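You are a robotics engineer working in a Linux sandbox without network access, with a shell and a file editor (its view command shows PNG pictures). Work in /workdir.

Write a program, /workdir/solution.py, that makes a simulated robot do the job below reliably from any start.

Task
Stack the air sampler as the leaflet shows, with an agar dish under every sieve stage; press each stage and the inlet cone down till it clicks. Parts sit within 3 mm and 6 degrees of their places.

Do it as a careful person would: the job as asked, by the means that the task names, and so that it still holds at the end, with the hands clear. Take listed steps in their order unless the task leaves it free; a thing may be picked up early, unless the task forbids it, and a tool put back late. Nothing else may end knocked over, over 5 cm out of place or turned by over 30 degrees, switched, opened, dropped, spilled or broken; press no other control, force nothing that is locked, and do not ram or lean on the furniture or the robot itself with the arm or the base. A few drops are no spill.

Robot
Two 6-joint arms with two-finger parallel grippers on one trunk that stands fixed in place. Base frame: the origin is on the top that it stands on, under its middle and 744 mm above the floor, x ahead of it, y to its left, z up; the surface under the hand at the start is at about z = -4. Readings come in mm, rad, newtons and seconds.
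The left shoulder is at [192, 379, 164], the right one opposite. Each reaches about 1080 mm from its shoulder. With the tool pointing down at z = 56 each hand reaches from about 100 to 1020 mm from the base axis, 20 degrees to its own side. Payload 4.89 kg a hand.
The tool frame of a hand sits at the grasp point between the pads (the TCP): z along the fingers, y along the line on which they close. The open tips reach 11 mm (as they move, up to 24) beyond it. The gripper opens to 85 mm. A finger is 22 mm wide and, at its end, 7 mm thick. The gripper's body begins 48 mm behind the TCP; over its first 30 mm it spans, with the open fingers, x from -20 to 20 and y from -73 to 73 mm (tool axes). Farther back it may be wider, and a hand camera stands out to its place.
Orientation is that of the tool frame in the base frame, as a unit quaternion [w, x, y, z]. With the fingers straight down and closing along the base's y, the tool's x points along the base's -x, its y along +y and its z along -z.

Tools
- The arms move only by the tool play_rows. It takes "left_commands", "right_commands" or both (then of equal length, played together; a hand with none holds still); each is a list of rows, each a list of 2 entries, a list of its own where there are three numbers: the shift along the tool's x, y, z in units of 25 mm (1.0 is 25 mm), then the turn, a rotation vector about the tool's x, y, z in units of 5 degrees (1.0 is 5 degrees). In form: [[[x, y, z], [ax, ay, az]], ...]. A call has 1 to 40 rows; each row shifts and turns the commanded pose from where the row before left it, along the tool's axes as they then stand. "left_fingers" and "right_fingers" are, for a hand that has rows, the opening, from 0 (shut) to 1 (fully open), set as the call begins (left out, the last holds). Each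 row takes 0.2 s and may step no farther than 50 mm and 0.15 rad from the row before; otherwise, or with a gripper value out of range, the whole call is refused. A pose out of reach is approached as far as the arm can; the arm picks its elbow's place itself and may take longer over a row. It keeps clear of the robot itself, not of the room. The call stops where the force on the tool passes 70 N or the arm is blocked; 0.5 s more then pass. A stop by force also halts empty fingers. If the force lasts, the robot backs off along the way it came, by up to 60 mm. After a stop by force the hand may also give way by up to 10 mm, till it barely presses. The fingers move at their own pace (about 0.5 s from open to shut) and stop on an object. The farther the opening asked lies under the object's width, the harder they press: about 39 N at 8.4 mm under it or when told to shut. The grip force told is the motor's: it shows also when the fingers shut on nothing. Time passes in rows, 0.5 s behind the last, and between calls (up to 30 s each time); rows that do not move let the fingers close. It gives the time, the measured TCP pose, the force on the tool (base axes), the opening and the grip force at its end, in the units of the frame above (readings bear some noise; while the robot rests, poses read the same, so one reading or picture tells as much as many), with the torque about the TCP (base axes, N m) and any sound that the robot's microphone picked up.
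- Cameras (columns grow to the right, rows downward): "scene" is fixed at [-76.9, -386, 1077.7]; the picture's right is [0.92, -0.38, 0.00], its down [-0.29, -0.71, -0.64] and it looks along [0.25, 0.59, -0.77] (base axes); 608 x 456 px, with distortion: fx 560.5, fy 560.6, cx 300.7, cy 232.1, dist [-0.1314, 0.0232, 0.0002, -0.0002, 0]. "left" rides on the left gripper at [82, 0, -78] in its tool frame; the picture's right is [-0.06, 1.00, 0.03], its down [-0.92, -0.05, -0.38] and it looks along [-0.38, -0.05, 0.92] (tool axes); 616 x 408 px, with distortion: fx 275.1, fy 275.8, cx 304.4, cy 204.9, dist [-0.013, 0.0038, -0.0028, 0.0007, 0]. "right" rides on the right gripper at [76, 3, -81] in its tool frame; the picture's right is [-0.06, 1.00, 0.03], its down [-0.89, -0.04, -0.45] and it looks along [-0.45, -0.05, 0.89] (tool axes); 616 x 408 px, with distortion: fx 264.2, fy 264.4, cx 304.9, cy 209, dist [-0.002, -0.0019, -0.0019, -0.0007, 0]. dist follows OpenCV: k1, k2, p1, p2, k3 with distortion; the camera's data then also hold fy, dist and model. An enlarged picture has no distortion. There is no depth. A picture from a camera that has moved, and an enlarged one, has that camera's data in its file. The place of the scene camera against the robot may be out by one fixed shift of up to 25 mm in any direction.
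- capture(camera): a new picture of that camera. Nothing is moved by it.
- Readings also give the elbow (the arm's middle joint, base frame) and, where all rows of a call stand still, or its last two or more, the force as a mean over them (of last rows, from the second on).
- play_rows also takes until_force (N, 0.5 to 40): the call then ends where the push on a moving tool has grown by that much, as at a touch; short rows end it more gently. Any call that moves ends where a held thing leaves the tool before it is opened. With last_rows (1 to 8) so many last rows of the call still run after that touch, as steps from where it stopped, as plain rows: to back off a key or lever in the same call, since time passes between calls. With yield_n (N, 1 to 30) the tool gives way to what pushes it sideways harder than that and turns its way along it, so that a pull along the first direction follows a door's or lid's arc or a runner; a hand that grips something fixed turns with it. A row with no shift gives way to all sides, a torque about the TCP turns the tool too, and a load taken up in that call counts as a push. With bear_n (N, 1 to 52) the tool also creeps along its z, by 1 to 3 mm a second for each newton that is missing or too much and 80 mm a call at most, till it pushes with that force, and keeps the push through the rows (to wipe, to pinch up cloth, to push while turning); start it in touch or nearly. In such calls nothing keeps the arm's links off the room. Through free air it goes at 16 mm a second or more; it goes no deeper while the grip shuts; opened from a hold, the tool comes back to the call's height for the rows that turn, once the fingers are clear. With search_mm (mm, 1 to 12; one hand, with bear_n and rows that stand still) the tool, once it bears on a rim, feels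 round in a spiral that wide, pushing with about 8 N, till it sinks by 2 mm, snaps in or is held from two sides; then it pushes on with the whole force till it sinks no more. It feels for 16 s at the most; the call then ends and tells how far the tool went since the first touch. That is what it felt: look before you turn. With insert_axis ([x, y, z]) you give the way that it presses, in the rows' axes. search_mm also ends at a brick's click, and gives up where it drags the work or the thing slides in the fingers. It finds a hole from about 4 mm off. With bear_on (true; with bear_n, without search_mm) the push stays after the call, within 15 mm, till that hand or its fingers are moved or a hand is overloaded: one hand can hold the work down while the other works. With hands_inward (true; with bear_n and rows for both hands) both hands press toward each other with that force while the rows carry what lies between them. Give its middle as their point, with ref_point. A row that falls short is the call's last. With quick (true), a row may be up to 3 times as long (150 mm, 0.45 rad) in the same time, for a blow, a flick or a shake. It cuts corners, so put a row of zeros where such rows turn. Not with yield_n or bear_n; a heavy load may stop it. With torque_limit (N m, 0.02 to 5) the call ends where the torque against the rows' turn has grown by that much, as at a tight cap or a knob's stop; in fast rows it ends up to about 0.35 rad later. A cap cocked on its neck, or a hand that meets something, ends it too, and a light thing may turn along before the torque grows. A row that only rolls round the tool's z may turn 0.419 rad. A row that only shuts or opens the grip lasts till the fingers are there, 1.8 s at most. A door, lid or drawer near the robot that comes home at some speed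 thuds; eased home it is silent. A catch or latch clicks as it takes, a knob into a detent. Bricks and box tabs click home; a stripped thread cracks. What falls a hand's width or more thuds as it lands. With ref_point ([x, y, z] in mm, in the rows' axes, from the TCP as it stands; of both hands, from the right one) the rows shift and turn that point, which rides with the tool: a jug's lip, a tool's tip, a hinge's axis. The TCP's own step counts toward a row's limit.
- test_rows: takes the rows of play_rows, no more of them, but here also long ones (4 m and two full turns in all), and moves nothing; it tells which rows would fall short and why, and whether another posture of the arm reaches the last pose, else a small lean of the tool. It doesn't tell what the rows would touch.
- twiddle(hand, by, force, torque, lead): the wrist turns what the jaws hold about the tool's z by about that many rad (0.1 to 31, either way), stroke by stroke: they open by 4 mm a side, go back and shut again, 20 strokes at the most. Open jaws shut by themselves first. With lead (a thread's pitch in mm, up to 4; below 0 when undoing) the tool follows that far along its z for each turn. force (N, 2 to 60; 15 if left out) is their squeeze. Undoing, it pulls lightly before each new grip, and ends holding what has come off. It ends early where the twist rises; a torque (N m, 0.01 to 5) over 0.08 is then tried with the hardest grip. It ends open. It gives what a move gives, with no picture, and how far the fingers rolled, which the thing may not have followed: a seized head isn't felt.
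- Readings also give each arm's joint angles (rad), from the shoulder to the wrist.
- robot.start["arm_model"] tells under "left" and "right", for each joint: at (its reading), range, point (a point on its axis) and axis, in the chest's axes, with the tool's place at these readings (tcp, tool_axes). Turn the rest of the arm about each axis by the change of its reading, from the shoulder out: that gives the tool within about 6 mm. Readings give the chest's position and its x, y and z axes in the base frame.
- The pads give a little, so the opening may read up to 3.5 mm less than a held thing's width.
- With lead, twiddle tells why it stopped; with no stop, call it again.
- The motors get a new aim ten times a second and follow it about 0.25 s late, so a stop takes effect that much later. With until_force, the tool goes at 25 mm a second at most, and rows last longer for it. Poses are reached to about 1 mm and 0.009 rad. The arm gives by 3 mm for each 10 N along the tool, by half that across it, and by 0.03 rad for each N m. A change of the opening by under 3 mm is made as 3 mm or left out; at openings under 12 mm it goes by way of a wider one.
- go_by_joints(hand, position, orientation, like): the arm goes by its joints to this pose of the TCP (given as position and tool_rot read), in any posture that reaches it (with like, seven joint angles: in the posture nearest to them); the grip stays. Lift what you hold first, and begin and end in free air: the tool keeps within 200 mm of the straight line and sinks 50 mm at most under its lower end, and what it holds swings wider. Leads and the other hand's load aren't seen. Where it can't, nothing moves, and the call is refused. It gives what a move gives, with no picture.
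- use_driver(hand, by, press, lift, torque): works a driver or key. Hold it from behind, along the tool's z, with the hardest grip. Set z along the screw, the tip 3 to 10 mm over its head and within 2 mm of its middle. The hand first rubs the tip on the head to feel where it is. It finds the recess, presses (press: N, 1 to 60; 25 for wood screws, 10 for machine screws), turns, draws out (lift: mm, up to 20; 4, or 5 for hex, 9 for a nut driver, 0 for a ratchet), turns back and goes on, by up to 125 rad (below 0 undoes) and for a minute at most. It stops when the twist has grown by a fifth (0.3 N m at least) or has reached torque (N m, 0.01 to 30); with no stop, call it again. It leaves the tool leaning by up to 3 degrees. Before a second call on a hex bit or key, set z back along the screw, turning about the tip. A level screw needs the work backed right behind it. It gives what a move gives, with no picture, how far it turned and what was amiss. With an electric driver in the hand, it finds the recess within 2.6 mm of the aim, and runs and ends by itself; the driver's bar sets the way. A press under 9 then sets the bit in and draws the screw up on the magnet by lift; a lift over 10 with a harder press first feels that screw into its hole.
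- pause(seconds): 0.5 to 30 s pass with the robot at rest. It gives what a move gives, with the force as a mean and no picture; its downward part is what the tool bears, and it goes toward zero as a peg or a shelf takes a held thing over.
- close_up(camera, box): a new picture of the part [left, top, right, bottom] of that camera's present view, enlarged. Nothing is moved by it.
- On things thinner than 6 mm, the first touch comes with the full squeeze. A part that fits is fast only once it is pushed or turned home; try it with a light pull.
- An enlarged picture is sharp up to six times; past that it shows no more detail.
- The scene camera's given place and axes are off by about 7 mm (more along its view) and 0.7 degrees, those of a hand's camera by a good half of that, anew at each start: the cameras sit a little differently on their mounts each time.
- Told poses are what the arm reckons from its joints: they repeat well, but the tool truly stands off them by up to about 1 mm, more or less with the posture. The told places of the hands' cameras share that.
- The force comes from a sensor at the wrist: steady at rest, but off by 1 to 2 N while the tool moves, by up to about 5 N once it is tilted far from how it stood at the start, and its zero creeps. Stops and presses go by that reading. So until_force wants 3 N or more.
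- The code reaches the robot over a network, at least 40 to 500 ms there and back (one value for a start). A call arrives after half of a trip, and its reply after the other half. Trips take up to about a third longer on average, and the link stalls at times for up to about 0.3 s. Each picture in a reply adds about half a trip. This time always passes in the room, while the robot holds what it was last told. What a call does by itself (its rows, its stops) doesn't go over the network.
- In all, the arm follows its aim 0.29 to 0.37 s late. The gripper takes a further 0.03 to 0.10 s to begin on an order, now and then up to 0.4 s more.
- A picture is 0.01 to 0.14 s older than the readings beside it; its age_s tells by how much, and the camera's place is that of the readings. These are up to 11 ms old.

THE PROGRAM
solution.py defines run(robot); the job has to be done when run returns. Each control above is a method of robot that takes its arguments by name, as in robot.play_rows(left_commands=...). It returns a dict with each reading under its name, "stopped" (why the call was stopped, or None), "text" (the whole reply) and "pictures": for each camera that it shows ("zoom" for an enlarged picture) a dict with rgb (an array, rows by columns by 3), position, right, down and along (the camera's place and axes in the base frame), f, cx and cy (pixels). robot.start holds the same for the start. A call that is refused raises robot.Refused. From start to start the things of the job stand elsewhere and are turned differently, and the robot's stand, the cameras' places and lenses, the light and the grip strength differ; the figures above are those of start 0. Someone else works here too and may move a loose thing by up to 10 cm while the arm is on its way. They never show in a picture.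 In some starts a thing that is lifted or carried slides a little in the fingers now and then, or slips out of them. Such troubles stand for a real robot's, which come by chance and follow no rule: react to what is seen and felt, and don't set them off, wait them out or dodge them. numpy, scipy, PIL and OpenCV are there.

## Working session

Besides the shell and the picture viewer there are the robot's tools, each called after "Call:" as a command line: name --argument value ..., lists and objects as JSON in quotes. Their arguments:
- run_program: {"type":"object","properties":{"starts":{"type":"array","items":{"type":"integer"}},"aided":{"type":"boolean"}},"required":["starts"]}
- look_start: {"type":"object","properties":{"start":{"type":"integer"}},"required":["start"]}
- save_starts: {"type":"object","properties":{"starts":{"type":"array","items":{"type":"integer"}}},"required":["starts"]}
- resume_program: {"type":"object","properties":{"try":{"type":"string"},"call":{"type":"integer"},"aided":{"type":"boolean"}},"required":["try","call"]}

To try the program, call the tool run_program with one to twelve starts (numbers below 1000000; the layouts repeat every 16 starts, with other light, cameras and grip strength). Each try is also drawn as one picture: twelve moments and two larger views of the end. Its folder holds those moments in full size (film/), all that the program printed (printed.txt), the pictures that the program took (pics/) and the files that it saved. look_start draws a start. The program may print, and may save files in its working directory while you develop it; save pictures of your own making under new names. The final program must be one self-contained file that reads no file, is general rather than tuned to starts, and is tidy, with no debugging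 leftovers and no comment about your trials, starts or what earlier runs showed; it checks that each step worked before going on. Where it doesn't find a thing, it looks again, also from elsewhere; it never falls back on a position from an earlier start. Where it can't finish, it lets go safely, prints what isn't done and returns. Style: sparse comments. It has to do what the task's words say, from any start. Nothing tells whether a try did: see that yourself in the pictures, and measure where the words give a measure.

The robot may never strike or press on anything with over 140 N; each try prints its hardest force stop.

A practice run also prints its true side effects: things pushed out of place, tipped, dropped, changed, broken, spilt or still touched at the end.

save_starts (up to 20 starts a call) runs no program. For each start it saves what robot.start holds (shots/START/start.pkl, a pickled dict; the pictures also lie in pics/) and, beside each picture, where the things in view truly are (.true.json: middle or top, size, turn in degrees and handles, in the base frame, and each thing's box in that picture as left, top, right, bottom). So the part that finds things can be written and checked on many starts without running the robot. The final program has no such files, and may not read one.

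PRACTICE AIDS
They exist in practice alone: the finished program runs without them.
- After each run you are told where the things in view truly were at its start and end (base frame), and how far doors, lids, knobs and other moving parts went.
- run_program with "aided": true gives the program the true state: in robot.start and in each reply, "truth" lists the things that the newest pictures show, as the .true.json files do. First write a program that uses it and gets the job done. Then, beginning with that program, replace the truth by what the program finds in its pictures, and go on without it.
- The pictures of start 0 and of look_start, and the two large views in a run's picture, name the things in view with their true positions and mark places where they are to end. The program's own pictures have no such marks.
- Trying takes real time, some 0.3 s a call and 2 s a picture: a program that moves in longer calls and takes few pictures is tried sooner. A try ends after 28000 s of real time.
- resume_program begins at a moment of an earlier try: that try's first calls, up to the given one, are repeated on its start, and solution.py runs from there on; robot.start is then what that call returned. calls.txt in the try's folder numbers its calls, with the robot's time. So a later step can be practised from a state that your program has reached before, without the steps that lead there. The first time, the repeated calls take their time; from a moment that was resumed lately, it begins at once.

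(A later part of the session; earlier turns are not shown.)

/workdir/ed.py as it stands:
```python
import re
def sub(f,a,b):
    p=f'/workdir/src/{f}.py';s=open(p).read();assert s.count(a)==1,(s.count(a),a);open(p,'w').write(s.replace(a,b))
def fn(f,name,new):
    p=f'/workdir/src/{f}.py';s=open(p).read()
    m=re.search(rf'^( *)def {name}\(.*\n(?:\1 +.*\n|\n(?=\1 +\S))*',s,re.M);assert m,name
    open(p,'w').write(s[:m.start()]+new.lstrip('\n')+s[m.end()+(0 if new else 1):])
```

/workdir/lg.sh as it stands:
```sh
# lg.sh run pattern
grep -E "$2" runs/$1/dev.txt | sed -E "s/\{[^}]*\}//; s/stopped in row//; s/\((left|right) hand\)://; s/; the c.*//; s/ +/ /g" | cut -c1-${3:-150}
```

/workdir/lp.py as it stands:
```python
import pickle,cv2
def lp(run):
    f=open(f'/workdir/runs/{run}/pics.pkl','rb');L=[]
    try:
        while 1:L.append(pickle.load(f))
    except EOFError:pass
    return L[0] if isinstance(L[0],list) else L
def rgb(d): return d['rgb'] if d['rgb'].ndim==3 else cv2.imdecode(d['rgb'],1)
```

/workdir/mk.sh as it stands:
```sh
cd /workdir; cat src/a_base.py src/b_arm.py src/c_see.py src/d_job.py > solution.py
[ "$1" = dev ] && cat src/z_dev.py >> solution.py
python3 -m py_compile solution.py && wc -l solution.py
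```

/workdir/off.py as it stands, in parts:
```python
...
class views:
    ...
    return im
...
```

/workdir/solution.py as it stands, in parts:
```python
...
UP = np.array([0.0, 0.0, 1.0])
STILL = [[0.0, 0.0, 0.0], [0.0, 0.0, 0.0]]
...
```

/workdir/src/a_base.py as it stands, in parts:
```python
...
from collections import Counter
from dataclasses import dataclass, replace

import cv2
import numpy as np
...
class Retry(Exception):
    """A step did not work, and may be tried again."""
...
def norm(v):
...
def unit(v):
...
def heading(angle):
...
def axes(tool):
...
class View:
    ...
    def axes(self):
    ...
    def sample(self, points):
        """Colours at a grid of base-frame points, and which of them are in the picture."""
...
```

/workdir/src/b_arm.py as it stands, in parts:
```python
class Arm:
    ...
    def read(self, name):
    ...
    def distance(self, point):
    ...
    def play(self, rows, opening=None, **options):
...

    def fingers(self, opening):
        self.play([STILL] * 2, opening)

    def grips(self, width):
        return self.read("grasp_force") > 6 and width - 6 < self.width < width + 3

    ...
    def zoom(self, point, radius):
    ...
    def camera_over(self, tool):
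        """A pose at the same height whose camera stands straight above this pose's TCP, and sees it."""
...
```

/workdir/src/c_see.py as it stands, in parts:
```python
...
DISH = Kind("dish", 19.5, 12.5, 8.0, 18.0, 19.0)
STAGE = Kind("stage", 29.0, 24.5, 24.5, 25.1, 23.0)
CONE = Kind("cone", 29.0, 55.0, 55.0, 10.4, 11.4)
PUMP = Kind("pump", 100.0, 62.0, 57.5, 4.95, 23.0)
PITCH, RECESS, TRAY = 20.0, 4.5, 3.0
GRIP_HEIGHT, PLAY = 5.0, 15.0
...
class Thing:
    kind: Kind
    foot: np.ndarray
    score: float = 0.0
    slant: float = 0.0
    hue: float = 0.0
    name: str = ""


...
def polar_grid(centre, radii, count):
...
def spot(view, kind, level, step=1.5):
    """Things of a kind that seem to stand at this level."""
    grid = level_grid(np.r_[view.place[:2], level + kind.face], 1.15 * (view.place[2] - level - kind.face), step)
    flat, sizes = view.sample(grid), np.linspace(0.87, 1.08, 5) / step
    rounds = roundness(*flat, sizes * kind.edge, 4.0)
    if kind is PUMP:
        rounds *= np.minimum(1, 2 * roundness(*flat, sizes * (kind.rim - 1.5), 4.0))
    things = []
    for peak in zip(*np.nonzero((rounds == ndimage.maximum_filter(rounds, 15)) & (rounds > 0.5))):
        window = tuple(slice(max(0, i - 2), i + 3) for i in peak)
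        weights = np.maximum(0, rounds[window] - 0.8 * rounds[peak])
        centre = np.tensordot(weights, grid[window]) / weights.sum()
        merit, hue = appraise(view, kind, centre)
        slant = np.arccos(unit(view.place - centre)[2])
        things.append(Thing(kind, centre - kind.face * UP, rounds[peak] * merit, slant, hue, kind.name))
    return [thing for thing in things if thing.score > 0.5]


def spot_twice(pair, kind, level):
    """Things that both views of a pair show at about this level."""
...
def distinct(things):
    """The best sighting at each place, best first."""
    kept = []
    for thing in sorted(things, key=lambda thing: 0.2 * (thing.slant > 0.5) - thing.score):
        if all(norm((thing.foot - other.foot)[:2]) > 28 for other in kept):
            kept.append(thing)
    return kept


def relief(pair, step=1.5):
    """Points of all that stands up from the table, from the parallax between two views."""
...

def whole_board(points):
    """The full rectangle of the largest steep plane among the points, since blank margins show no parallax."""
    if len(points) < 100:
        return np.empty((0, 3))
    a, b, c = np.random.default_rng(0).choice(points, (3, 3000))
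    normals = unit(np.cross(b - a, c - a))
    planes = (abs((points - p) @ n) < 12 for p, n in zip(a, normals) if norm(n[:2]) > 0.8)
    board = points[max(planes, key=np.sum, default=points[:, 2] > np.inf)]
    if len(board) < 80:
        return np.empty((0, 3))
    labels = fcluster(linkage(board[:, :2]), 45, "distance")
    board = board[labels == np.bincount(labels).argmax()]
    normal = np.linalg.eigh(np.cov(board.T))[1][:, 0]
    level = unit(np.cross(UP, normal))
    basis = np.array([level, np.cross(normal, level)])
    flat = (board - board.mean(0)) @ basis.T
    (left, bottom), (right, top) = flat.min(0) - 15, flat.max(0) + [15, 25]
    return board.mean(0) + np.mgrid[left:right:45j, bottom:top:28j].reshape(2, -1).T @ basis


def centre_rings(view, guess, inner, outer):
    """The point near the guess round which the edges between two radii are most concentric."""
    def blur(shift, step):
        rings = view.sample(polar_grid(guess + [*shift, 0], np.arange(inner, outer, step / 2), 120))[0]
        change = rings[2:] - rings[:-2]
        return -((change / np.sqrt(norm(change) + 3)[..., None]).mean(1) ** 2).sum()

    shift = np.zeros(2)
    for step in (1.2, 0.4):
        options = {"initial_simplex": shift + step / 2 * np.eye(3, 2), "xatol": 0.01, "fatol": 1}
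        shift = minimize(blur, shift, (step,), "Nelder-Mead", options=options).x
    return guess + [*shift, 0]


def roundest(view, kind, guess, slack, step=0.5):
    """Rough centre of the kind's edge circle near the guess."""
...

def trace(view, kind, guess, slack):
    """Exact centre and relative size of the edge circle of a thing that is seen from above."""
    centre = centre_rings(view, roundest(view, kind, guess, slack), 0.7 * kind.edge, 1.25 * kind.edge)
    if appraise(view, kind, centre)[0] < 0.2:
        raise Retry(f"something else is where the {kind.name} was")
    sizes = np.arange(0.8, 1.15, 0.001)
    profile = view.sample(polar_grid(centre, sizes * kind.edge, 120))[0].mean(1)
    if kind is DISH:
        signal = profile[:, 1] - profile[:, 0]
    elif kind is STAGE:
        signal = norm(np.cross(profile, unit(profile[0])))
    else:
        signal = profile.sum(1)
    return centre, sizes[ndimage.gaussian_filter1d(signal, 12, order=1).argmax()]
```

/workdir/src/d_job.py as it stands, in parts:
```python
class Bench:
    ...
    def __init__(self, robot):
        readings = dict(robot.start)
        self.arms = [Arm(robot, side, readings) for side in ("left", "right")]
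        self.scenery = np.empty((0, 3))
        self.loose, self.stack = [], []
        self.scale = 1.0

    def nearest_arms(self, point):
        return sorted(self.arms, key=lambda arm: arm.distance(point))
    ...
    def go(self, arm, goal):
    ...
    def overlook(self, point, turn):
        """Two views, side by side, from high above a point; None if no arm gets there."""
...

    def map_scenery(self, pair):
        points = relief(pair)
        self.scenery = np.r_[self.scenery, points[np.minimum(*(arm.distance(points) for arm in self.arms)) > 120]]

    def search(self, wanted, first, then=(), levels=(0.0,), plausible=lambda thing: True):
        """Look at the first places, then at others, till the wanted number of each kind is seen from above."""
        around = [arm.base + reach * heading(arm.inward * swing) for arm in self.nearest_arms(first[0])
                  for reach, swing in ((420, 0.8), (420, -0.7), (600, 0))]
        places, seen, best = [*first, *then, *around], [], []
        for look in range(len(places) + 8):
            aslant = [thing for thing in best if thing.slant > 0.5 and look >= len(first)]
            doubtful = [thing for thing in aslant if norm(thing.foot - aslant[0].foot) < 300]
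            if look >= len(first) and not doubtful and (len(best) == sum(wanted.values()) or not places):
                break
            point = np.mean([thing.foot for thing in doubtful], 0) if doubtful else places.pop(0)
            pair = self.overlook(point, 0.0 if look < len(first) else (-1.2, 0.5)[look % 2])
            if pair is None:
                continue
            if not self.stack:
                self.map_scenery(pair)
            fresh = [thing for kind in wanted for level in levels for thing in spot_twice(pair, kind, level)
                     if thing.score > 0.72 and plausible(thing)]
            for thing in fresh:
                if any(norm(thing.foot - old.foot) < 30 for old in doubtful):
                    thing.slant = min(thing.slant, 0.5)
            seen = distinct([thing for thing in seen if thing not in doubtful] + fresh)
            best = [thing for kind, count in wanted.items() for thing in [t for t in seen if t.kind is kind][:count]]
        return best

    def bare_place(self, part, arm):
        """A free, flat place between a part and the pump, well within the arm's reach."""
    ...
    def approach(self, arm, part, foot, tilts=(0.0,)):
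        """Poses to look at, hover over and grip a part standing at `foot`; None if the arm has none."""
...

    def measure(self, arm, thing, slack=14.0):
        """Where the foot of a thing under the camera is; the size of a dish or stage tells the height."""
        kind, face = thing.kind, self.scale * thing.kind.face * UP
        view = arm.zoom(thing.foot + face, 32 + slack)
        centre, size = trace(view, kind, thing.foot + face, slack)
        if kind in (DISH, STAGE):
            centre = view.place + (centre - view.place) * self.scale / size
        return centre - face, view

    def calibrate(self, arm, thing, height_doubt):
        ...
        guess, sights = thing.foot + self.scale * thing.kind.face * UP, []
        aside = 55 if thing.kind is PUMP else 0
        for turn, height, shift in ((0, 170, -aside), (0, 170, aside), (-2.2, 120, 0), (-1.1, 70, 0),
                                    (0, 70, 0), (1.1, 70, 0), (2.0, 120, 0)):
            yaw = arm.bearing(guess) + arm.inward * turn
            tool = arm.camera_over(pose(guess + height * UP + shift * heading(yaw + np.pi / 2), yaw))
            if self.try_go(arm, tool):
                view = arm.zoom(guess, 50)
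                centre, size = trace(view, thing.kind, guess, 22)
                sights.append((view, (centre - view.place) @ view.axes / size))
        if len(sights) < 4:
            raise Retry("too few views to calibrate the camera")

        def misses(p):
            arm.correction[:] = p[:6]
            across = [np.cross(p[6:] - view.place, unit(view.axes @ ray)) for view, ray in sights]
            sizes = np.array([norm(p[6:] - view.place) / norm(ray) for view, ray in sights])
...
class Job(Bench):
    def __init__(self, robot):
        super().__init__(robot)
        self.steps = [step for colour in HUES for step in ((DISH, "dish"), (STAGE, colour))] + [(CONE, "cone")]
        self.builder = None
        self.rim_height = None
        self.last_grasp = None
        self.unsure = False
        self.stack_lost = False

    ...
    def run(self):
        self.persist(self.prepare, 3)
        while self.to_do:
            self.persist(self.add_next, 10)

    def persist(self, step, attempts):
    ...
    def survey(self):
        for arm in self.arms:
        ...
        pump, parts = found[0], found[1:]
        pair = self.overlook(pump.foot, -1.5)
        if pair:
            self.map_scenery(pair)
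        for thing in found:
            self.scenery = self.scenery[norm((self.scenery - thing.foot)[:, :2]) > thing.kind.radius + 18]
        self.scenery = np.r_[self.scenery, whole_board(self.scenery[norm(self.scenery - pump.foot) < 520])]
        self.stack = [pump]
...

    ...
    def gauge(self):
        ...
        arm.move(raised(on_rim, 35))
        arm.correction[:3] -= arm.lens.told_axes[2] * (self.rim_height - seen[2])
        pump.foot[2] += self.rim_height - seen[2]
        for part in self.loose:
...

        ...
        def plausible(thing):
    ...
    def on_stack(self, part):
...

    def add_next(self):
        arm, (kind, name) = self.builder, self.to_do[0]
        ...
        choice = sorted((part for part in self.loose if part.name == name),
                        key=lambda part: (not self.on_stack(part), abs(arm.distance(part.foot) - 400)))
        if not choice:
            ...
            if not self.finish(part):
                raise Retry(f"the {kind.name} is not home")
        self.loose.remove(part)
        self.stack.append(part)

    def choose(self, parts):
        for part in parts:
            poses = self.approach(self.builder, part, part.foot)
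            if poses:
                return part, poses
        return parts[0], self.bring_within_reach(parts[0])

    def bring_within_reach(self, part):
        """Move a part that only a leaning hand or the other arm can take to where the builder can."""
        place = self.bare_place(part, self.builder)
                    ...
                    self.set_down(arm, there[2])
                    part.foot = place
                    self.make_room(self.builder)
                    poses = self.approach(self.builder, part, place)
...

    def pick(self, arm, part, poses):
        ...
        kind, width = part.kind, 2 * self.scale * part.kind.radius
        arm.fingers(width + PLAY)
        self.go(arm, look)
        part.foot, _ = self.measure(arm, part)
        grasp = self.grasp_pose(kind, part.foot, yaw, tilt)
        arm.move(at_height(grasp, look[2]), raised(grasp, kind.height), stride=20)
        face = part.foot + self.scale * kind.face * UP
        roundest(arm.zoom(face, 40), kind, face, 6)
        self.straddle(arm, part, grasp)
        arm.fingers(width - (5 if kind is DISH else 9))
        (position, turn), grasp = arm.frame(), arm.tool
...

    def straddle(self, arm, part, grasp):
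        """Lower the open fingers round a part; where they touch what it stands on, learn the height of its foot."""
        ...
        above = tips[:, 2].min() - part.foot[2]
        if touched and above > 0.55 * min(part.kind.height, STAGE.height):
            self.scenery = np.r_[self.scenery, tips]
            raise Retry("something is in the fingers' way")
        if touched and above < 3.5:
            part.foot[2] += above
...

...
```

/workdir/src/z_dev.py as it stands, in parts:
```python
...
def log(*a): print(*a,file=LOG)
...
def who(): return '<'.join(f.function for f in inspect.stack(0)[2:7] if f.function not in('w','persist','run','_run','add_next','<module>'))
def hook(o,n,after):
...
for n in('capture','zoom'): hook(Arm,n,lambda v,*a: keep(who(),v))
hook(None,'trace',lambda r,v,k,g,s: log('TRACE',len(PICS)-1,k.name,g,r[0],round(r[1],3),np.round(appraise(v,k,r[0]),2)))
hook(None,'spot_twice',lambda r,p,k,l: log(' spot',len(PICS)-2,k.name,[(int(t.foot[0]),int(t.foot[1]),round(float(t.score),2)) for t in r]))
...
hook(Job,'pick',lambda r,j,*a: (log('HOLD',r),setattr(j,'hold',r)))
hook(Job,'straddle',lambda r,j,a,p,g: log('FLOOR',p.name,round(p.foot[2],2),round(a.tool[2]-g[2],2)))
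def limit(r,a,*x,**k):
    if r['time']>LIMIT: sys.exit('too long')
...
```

```bash
cd /workdir && python3 - <<'E'
from ed import *
sub('c_see','''(left, bottom), (right, top) = flat.min(0) - 15, flat.max(0) + [15, 25]''','''(left, bottom), (right, top) = np.percentile(flat, (0.5, 99.5), 0) + [[-15, -15], [15, 25]]''')
fn('d_job','map_scenery','''
    def map_scenery(self, pair):
        if pair:
            points = relief(pair)
            apart = np.minimum(*(arm.distance(points) for arm in self.arms))
            self.scenery = np.unique(np.r_[self.scenery, points[apart > 120]], axis=0)
''')
sub('d_job','''        pair = self.overlook(pump.foot, -1.5)
        if pair:
            self.map_scenery(pair)
''','''        self.map_scenery(self.overlook(pump.foot, -1.5))
        leaflet = whole_board(self.scenery, pump.foot)
        if len(leaflet):
            self.map_scenery(self.overlook(0.8 * leaflet.mean(0) + 0.2 * pump.foot, 0.0))
''')
sub('d_job','whole_board(self.scenery[norm(self.scenery - pump.foot) < 520])','whole_board(self.scenery, pump.foot)')
sub('c_see','''def whole_board(points):
    """The full rectangle of the largest steep plane among the points, since blank margins show no parallax."""
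''','''def whole_board(points, near):
    """The full rectangle of the largest steep plane near a place, since blank margins show no parallax."""
    points = points[norm(points - near) < 520]
''')
fn('c_see','centre_rings','''
def centre_rings(view, guess, inner, outer):
    """The point near the guess round which the edges between two radii are most concentric."""
    def blur(shift, step):
        rings = view.sample(polar_grid(guess + [*shift, 0], np.arange(inner, outer, step / 2), 120))[0]
        change = rings[2:] - rings[:-2]
        return -((change / np.sqrt(norm(change) + 3)[..., None]).mean(1) ** 2).sum()

    shift = min(np.mgrid[-3:3:13j, -3:3:13j].reshape(2, -1).T, key=lambda shift: blur(shift, 0.8))
    options = {"initial_simplex": shift + 0.25 * np.eye(3, 2), "xatol": 0.01, "fatol": 1}
    return guess + [*minimize(blur, shift, (0.4,), "Nelder-Mead", options=options).x, 0]
''')
sub('c_see','''    return centre, sizes[ndimage.gaussian_filter1d(signal, 12, order=1).argmax()]''',
'''    rise = ndimage.gaussian_filter1d(signal, 12, order=1)
    first = np.argmax(rise >= 0.5 * rise.max())
    return centre, sizes[first + rise[first:first + 40].argmax()]''')
E
cat > t_trace.py <<'E'
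from off import *
import sys,re,time
K={k.name:k for k in(DISH,STAGE,CONE,PUMP)};rng=np.random.default_rng(1)
for run in sys.argv[1:]:
    V=views(run);txt=open(f'runs/{run}/dev.txt').read();s=float(re.search(r'CAL \w+ (\S+)',txt)[1]);n=0;t0=time.time()
    for m in re.finditer(r'TRACE (\d+) (\w+) \[(.*?)\] \[(.*?)\] (\S+)',txt):
        v=V[int(m[1])]
        if not v.who.startswith('meas'):continue
        g,c=(np.array(m[i].split(),float) for i in(3,4));R=[]
        for k in range(2):
            try: a,z=trace(v,K[m[2]],c+rng.uniform(-6,6,3)*[1,1,0],14);R.append([*(a-c)[:2],z])
            except Retry as e: R.append([9,9,9])
        R=np.array(R);n+=1
        if abs(R[:,:2]).max()>.15 or abs(R[:,2]-float(m[5])).max()>.006: print(' ',m[1],m[2],v.who[:18],m[5],R.ravel())
    print(run,s,n,round((time.time()-t0)/n/2,2))
E
python3 t_trace.py 016_start{0,6,9,12,14,15} 015_start{2,7}
```

```text
  57 dish measure<finish 1.007 [-0.    0.    0.96 -0.    0.    0.96]
  60 dish measure<find_seat 0.964 [ 0.01  0.    0.95  0.   -0.    0.95]
  67 dish measure<finish 1.003 [ 0.   -0.    0.96 -0.   -0.    0.96]
  70 dish measure<find_seat 0.964 [-0.01 -0.    0.95 -0.    0.    0.95]
  77 dish measure<finish 1.007 [-0.   -0.01  0.97 -0.01 -0.01  0.97]
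  80 dish measure<find_seat 0.962 [-0.01  0.    0.95  0.    0.    0.95]
  87 dish measure<finish 1.004 [-0.01  0.    0.98  0.    0.    0.98]
  94 dish measure<find_seat 0.965 [ 0.   -0.    0.95 -0.   -0.    0.95]
016_start0 0.9663 40 0.17
  45 dish measure<finish 0.964 [ 0.    0.    0.93 -0.   -0.01  0.93]
  55 dish measure<finish 1.079 [ 0.   -0.    0.95 -0.    0.    0.95]
  60 dish measure<finish 1.049 [-0.    0.    0.93 -0.   -0.01  0.93]
  65 dish measure<finish 1.077 [0.01 0.01 0.95 0.   0.01 0.95]
  70 dish measure<finish 1.048 [-0.01  0.01  0.93 -0.    0.01  0.93]
  71 dish measure<pick 0.95 [ 0.01 -0.01  0.83 -0.   -0.01  0.83]
  77 dish measure<finish 1.047 [ 0.01 -0.01  0.92  0.   -0.01  0.92]
  78 dish measure<pick 0.951 [0.01 0.   0.84 0.01 0.   0.84]
  84 dish measure<finish 1.049 [-0.01 -0.    0.92 -0.01  0.    0.92]
  85 dish measure<pick 0.946 [-0.01  0.    0.83 -0.   -0.    0.83]
  91 dish measure<finish 1.048 [-0.01  0.01  0.92 -0.01  0.    0.92]
  92 dish measure<pick 0.95 [-0.01 -0.    0.84  0.    0.    0.83]
  98 dish measure<finish 1.048 [-0.01  0.    0.93 -0.01  0.01  0.93]
  99 dish measure<pick 0.95 [0.01 0.   0.83 0.   0.   0.83]
  105 dish measure<finish 1.048 [ 0.    0.    0.93  0.01 -0.    0.93]
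  106 dish measure<pick 0.949 [-0.01 -0.01  0.83 -0.01 -0.01  0.83]
  112 dish measure<finish 1.048 [-0.   -0.01  0.92  0.   -0.01  0.92]
  113 dish measure<pick 0.948 [-0.01 -0.    0.83 -0.01 -0.01  0.83]
  119 dish measure<finish 1.049 [-0.01  0.01  0.92 -0.01 -0.    0.92]
016_start6 0.9333 42 0.16
  45 dish measure<finish 1.012 [-0.    0.    0.97 -0.    0.01  0.97]
  48 dish measure<find_seat 0.987 [-0.    0.    0.98 -0.    0.    0.98]
  59 dish measure<finish 1.079 [ 0.97 -1.74  1.01  0.97 -1.75  1.01]
  64 dish measure<finish 1.049 [ 0.96 -1.67  0.98  0.96 -1.66  0.98]
  65 dish measure<pick 0.957 [-0.   -0.    0.93  0.    0.    0.93]
  69 dish measure<finish 1.085 [ 1.13 -1.58  1.02  1.13 -1.58  1.02]
  74 dish measure<finish 1.0 [0.01 0.   0.99 0.01 0.   0.99]
  77 dish measure<find_seat 1.0 [-0.   -0.    0.99 -0.   -0.    0.99]
  113 dish measure<finish 1.082 [ 0.67 -1.78  1.02  0.68 -1.78  1.02]
  116 dish measure<finish 0.991 [-0.   -0.    0.98  0.01  0.    0.98]
  119 dish measure<find_seat 1.075 [ 0.91 -1.75  0.99  0.91 -1.75  0.99]
  122 cone measure<pick 1.003 [-0.    0.    0.88 -0.    0.    0.88]
016_start9 0.9994 50 0.17
  26 dish measure<find_seat 0.944 [-0.44 -0.15  0.94  0.01  0.    0.94]
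  57 dish measure<finish 0.939 [ 0.   -0.    0.92  0.    0.    0.92]
  60 dish measure<find_seat 0.934 [0.   0.   0.92 0.   0.01 0.92]
  71 dish measure<finish 0.914 [ 0.   -0.01  0.91  0.    0.    0.91]
  85 dish measure<finish 0.951 [-0.   -0.01  0.94 -0.01 -0.01  0.94]
016_start12 0.934 43 0.18
  37 dish measure<pick 1.003 [-0.01 -2.06  0.91 -0.02 -2.07  0.91]
  41 dish measure<pick 0.906 [ 0.03 -0.23  0.91  0.02 -0.04  0.91]
  45 dish measure<pick 1.001 [-0.02 -2.06  0.91 -0.01 -2.05  0.91]
  49 dish measure<pick 1.002 [ 0.   -2.05  0.91 -0.01 -2.06  0.91]
  57 dish measure<pick 1.002 [ 0.14 -2.39  0.9   0.2  -2.36  0.9 ]
  61 dish measure<pick 1.002 [ 0.05 -2.05  0.91  0.05 -2.06  0.91]
016_start14 0.9439 17 0.17
  54 dish measure<finish 0.988 [-0.28  0.52  1.01 -0.29  0.51  1.01]
  57 dish measure<find_seat 1.021 [ 0.31 -0.59  0.98  0.   -0.01  1.02]
  71 dish measure<find_seat 1.119 [-0.13  0.44  0.99 -0.14  0.43  0.99]
  88 dish measure<finish 1.021 [0.   0.   1.01 0.01 0.   1.01]
  91 dish measure<find_seat 1.118 [-0.24  0.52  0.99 -0.25  0.52  0.99]
  112 cone measure<pick 0.878 [-0.24 -0.48  0.99 -0.24 -0.48  0.99]
016_start15 0.9937 45 0.18
  53 dish measure<finish 0.969 [-0.02 -0.    0.95 -0.01 -0.01  0.95]
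  56 dish measure<find_seat 0.929 [-0.01  0.01  0.92 -0.    0.02  0.92]
  63 dish measure<finish 0.953 [0.18 0.07 0.94 0.2  0.08 0.94]
  66 dish measure<find_seat 0.946 [ 0.01 -0.    0.93  0.   -0.    0.93]
015_start2 0.9345 44 0.16
  57 dish measure<finish 0.989 [-0.    0.    0.98  0.   -0.    0.98]
  67 dish measure<finish 0.989 [0.01 0.   0.98 0.01 0.   0.98]
  77 dish measure<finish 0.988 [-0.    0.01  0.98 -0.    0.    0.98]
015_start7 0.9448 40 0.19
```

```bash
cd /workdir && python3 - <<'E'
from ed import *
sub('c_see','def trace(view, kind, guess, slack):','def trace(view, kind, guess, slack, scale):')
sub('c_see','''    centre = centre_rings(view, roundest(view, kind, guess, slack), 0.7 * kind.edge, 1.25 * kind.edge)
''','''    outer = kind.edge * (1.07 * scale if kind is DISH else 1.25)
    centre = centre_rings(view, roundest(view, kind, guess, slack), 0.7 * kind.edge, outer)
''')
sub('c_see','20.0, 4.5, 3.0','20.0, 4.5, 4.0')
fn('d_job','measure','''
    def measure(self, arm, thing, slack=14.0):
        """Where the foot of a thing under the camera is; one that looks too large stands on something."""
        kind, face = thing.kind, self.scale * thing.kind.face * UP
        view = arm.zoom(thing.foot + face, 32 + slack)
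        centre, size = trace(view, kind, thing.foot + face, slack, self.scale)
        by_size = view.place + (centre - view.place) * self.scale / size
        return (by_size if by_size[2] > centre[2] + 7 else centre) - face, view
''')
sub('d_job','trace(view, thing.kind, guess, 22)','trace(view, thing.kind, guess, 22, self.scale)')
sub('d_job','if touched and above < 3.5:','if touched and above < 1.5:')
sub('d_job','''        arm.correction[:3] -= arm.lens.told_axes[2] * (self.rim_height - seen[2])
''','''        arm.correction[:3] += UP @ axes(arm.camera_over(on_rim)) @ arm.lens.told_axes * (self.rim_height - seen[2])
''')
fn('b_arm','fingers','''
    def fingers(self, opening):
        if self.play([STILL] * 2, opening)["stopped"]:
            self.play([STILL] * 2, opening)
''')
sub('d_job','''        self.last_grasp = None
''','''        self.last_grasp = None
        self.tried = []
''')
sub('d_job','''    def add_next(self):''','''    def tries(self, part):
        """How often taking this part from where it lies has come to nothing."""
        return sum(norm((part.foot - place)[:2]) < 25 for place in self.tried)

    def add_next(self):''')
sub('d_job','(not self.on_stack(part), abs(arm.distance(part.foot) - 400))','(not self.on_stack(part), self.tries(part), abs(arm.distance(part.foot) - 400))')
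sub('d_job','''                raise Retry(f"the {kind.name} is not home")
''','''                raise Retry(f"the {kind.name} is not home")
            self.tried.pop()
''')
sub('d_job','''            poses = self.approach(self.builder, part, part.foot)
            if poses:
                return part, poses
''','''            poses = (self.tries(part) < 2 or self.on_stack(part)) and self.approach(self.builder, part, part.foot)
            if poses:
                return part, poses
''')
sub('d_job','''"""Move a part that only a leaning hand or the other arm can take to where the builder can."""''',
'''"""Move a part that lies awry, or needs a leaning hand or the other arm, to where the builder can take it."""''')
sub('d_job','''                    part.foot = place
''','''                    self.tried.pop()
                    part.foot = place
''')
sub('d_job','''        arm.fingers(width + PLAY)
        self.go(arm, look)
''','''        awry = self.tries(part) >= 2
        self.tried.append(part.foot)
        arm.fingers(width + PLAY)
        self.go(arm, look)
''')
sub('d_job','''        face = part.foot + self.scale * kind.face * UP
        roundest(arm.zoom(face, 40), kind, face, 6)
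        self.straddle(arm, part, grasp)
''','''        if not awry:
            face = part.foot + self.scale * kind.face * UP
            roundest(arm.zoom(face, 40), kind, face, 6)
        self.straddle(arm, part, grasp, 0.55 * min(kind.height, STAGE.height) + 5 * awry)
''')
sub('d_job','def straddle(self, arm, part, grasp):','def straddle(self, arm, part, grasp, highest):')
sub('d_job','if touched and above > 0.55 * min(part.kind.height, STAGE.height):','if touched and above > highest:')
sub('d_job','self.persist(self.add_next, 10)','self.persist(self.add_next, 12)')
sub('z_dev','lambda r,v,k,g,s:','lambda r,v,k,g,s,c:')
sub('z_dev','lambda r,j,a,p,g:','lambda r,j,a,p,g,h:')
sub('z_dev','[:90]','[:200]')
sub('z_dev','def limit(',"hook(None,'whole_board',lambda r,*a: log('BOARD',len(r) and (r.mean(0),r[:,2].max().round(),norm(r[0]-r[-28]).round())))\ndef limit(")
E
sed -i 's/,0\],14)/,0],14,s)/' t_trace.py; python3 t_trace.py 016_start{9,12,15} | cut -c1-100; sh lg.sh 016_start0 "spot.*stage|SEARCH" 260 | head -12
```

```text
  31 dish measure<finish 0.994 [-0.07  0.24  1.   -0.07  0.24  1.  ]
  34 dish measure<find_seat 0.999 [-0.08  0.16  1.   -0.08  0.16  1.  ]
  41 dish measure<pick 0.998 [-0.01  0.16  1.    0.01  0.16  1.  ]
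  45 dish measure<finish 1.012 [-0.34  0.92  1.03 -0.33  0.91  1.03]
  48 dish measure<find_seat 0.987 [-0.36  0.89  1.02 -0.36  0.89  1.02]
  59 dish measure<finish 1.079 [ 1.01 -1.09  1.03  1.01 -1.09  1.03]
  64 dish measure<finish 1.049 [ 0.96 -0.99  1.    0.95 -0.99  1.  ]
  65 dish measure<pick 0.957 [0.13 0.31 0.95 0.12 0.32 0.95]
  69 dish measure<finish 1.085 [ 1.37 -1.13  1.03  1.37 -1.13  1.03]
  74 dish measure<finish 1.0 [0.18 0.53 0.99 0.18 0.52 0.99]
  77 dish measure<find_seat 1.0 [0.18 0.5  1.   0.18 0.5  1.  ]
  84 dish measure<pick 0.998 [-0.06  0.17  1.   -0.06  0.19  1.  ]
  88 dish measure<finish 1.017 [ 0.52 -0.02  1.02  0.52 -0.02  1.02]
  102 dish measure<find_seat 1.004 [0.51 0.01 1.01 0.52 0.   1.01]
  113 dish measure<finish 1.082 [ 1.16 -1.28  1.03  1.15 -1.27  1.03]
  116 dish measure<finish 0.991 [0.35 0.57 0.99 0.35 0.58 0.99]
  119 dish measure<find_seat 1.075 [ 1.35 -1.24  1.01  1.35 -1.24  1.01]
  122 cone measure<pick 1.003 [-0.    0.01  0.88  0.    0.    0.88]
016_start9 0.9994 50 0.16
  23 dish measure<finish 0.911 [0.54 0.2  0.92 0.54 0.2  0.92]
  33 dish measure<finish 0.9 [ 0.19 -0.55  0.92  0.19 -0.54  0.92]
  36 dish measure<find_seat 0.932 [ 0.22 -0.55  0.95  0.22 -0.55  0.95]
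  43 dish measure<finish 0.931 [0.54 0.59 0.95 0.55 0.58 0.95]
  46 dish measure<find_seat 0.942 [0.49 0.51 0.95 0.47 0.51 0.95]
  57 dish measure<finish 0.939 [ 0.61 -0.17  0.95  0.61 -0.17  0.95]
  60 dish measure<find_seat 0.934 [ 0.62 -0.19  0.95  0.62 -0.19  0.95]
  71 dish measure<finish 0.914 [ 0.93 -0.17  0.95  0.92 -0.16  0.95]
  74 dish measure<find_seat 0.93 [ 1.01 -0.17  0.97  1.01 -0.17  0.97]
  85 dish measure<finish 0.951 [ 0.26 -0.08  0.94  0.26 -0.08  0.94]
  88 dish measure<find_seat 0.936 [ 0.27 -0.07  0.94  0.27 -0.07  0.94]
016_start12 0.934 43 0.16
  54 dish measure<finish 0.988 [-0.36  0.62  1.02 -0.36  0.62  1.02]
  71 dish measure<find_seat 1.119 [-0.36  0.72  0.98 -0.37  0.72  0.98]
  88 dish measure<finish 1.021 [-0.05  0.13  1.02 -0.05  0.12  1.01]
  91 dish measure<find_seat 1.118 [-0.35  0.64  0.99 -0.41  0.71  0.98]
  112 cone measure<pick 0.878 [-0.24 -0.48  0.99 -0.24 -0.48  0.99]
016_start15 0.9937 45 0.16
 spot 2 stage [(298, 657, 0.96), (392, 684, 0.97), (190, 690, 0.53), (196, 759, 0.55), (502, 778, 0.83), (293, 792, 0.98)]
 spot 4 stage []
 spot 6 stage []
 spot 8 stage [(298, 652, 0.94), (392, 680, 0.95), (196, 756, 0.74), (503, 779, 0.94), (293, 787, 0.98)]
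 spot 10 stage []
 spot 12 stage [(297, 652, 0.95), (391, 681, 0.94), (196, 757, 0.59), (502, 779, 0.89), (293, 788, 0.96)]
 spot 14 stage [(388, 684, 0.97)]
 spot 16 stage []
 spot 18 stage []
 spot 20 stage []
SEARCH [('pump', 325, 449, 0.98, 0), ('dish', 352, 81, 0.98, 0), ('dish', 285, 85, 0.98, 0), ('dish', 362, 152, 0.98, 0), ('dish', 233, 64, 0.97, 0), ('dish', 305, 155, 0.96, 0), ('dish', 230, 173, 0.87, 0), ('stage', 293, 787, 0.98, 140), ('stage', 297, 652, 
 spot 36 stage [(298, 653, 0.92), (390, 679, 0.97), (188, 686, 0.97), (195, 754, 0.97), (500, 777, 0.96), (293, 785, 0.92)]
```

```bash
cd /workdir && python3 - <<'E'
from ed import *
sub('c_see','    slant: float = 0.0\n','    sure: bool = True\n')
sub('c_see','''        slant = np.arccos(unit(view.place - centre)[2])
        things.append(Thing(kind, centre - kind.face * UP, rounds[peak] * merit, slant, hue, kind.name))''',
'''        from_above = unit(view.place - centre)[2] > np.cos(0.5)
        things.append(Thing(kind, centre - kind.face * UP, rounds[peak] * merit, from_above, hue, kind.name))''')
sub('c_see','key=lambda thing: 0.2 * (thing.slant > 0.5) - thing.score','key=lambda thing: -0.2 * thing.sure - thing.score')
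fn('d_job','search','''
    def search(self, wanted, first, then=(), levels=(0.0,), plausible=lambda thing: True):
        """Look at the first places, then at others, till the wanted number of each kind is clearly seen."""
        around = [arm.base + reach * heading(arm.inward * swing) for arm in self.nearest_arms(first[0])
                  for reach, swing in ((380, 0.9), (380, -0.9), (600, 0))]
        places, checked, seen, best = [*first, *then, *around], [], [], []
        for look in range(len(places) + 10):
            leads = [thing for thing in best if not thing.sure and look >= len(first)]
            leads = [thing for thing in leads if norm(thing.foot - leads[0].foot) < 250]
            if look >= len(first) and not leads and (len(best) == sum(wanted.values()) or not places):
                break
            checked += leads
            point = np.mean([thing.foot for thing in leads], 0) if leads else places.pop(0)
            pair = self.overlook(point, 0.0 if look < len(first) else next(self.turns))
            seen = [thing for thing in seen if thing not in leads]
            if not self.stack:
                self.map_scenery(pair)
            for thing in (t for kind in wanted for level in levels if pair for t in spot_twice(pair, kind, level)):
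                second_look = any(norm((thing.foot - lead.foot)[:2]) < 30 for lead in checked)
                thing.sure = thing.score > 0.72 and (thing.sure or second_look)
                if plausible(thing) and (thing.sure or not second_look):
                    seen.append(thing)
            seen = distinct(seen)
            best = [thing for kind, count in wanted.items() for thing in [t for t in seen if t.kind is kind][:count]]
        return [thing for thing in best if thing.score > 0.72]
''')
sub('d_job','''        self.scale = 1.0
''','''        self.scale = 1.0
        self.turns = cycle((-1.2, 0.5, -0.5, 1.2, 0.0))
''')
sub('a_base','from dataclasses import dataclass, replace\n','from dataclasses import dataclass, replace\nfrom itertools import cycle\n')
E
sh mk.sh dev; rm -rf runs/00*/pics runs/01[0-5]*/pics
```

```text
1059 solution.py
```

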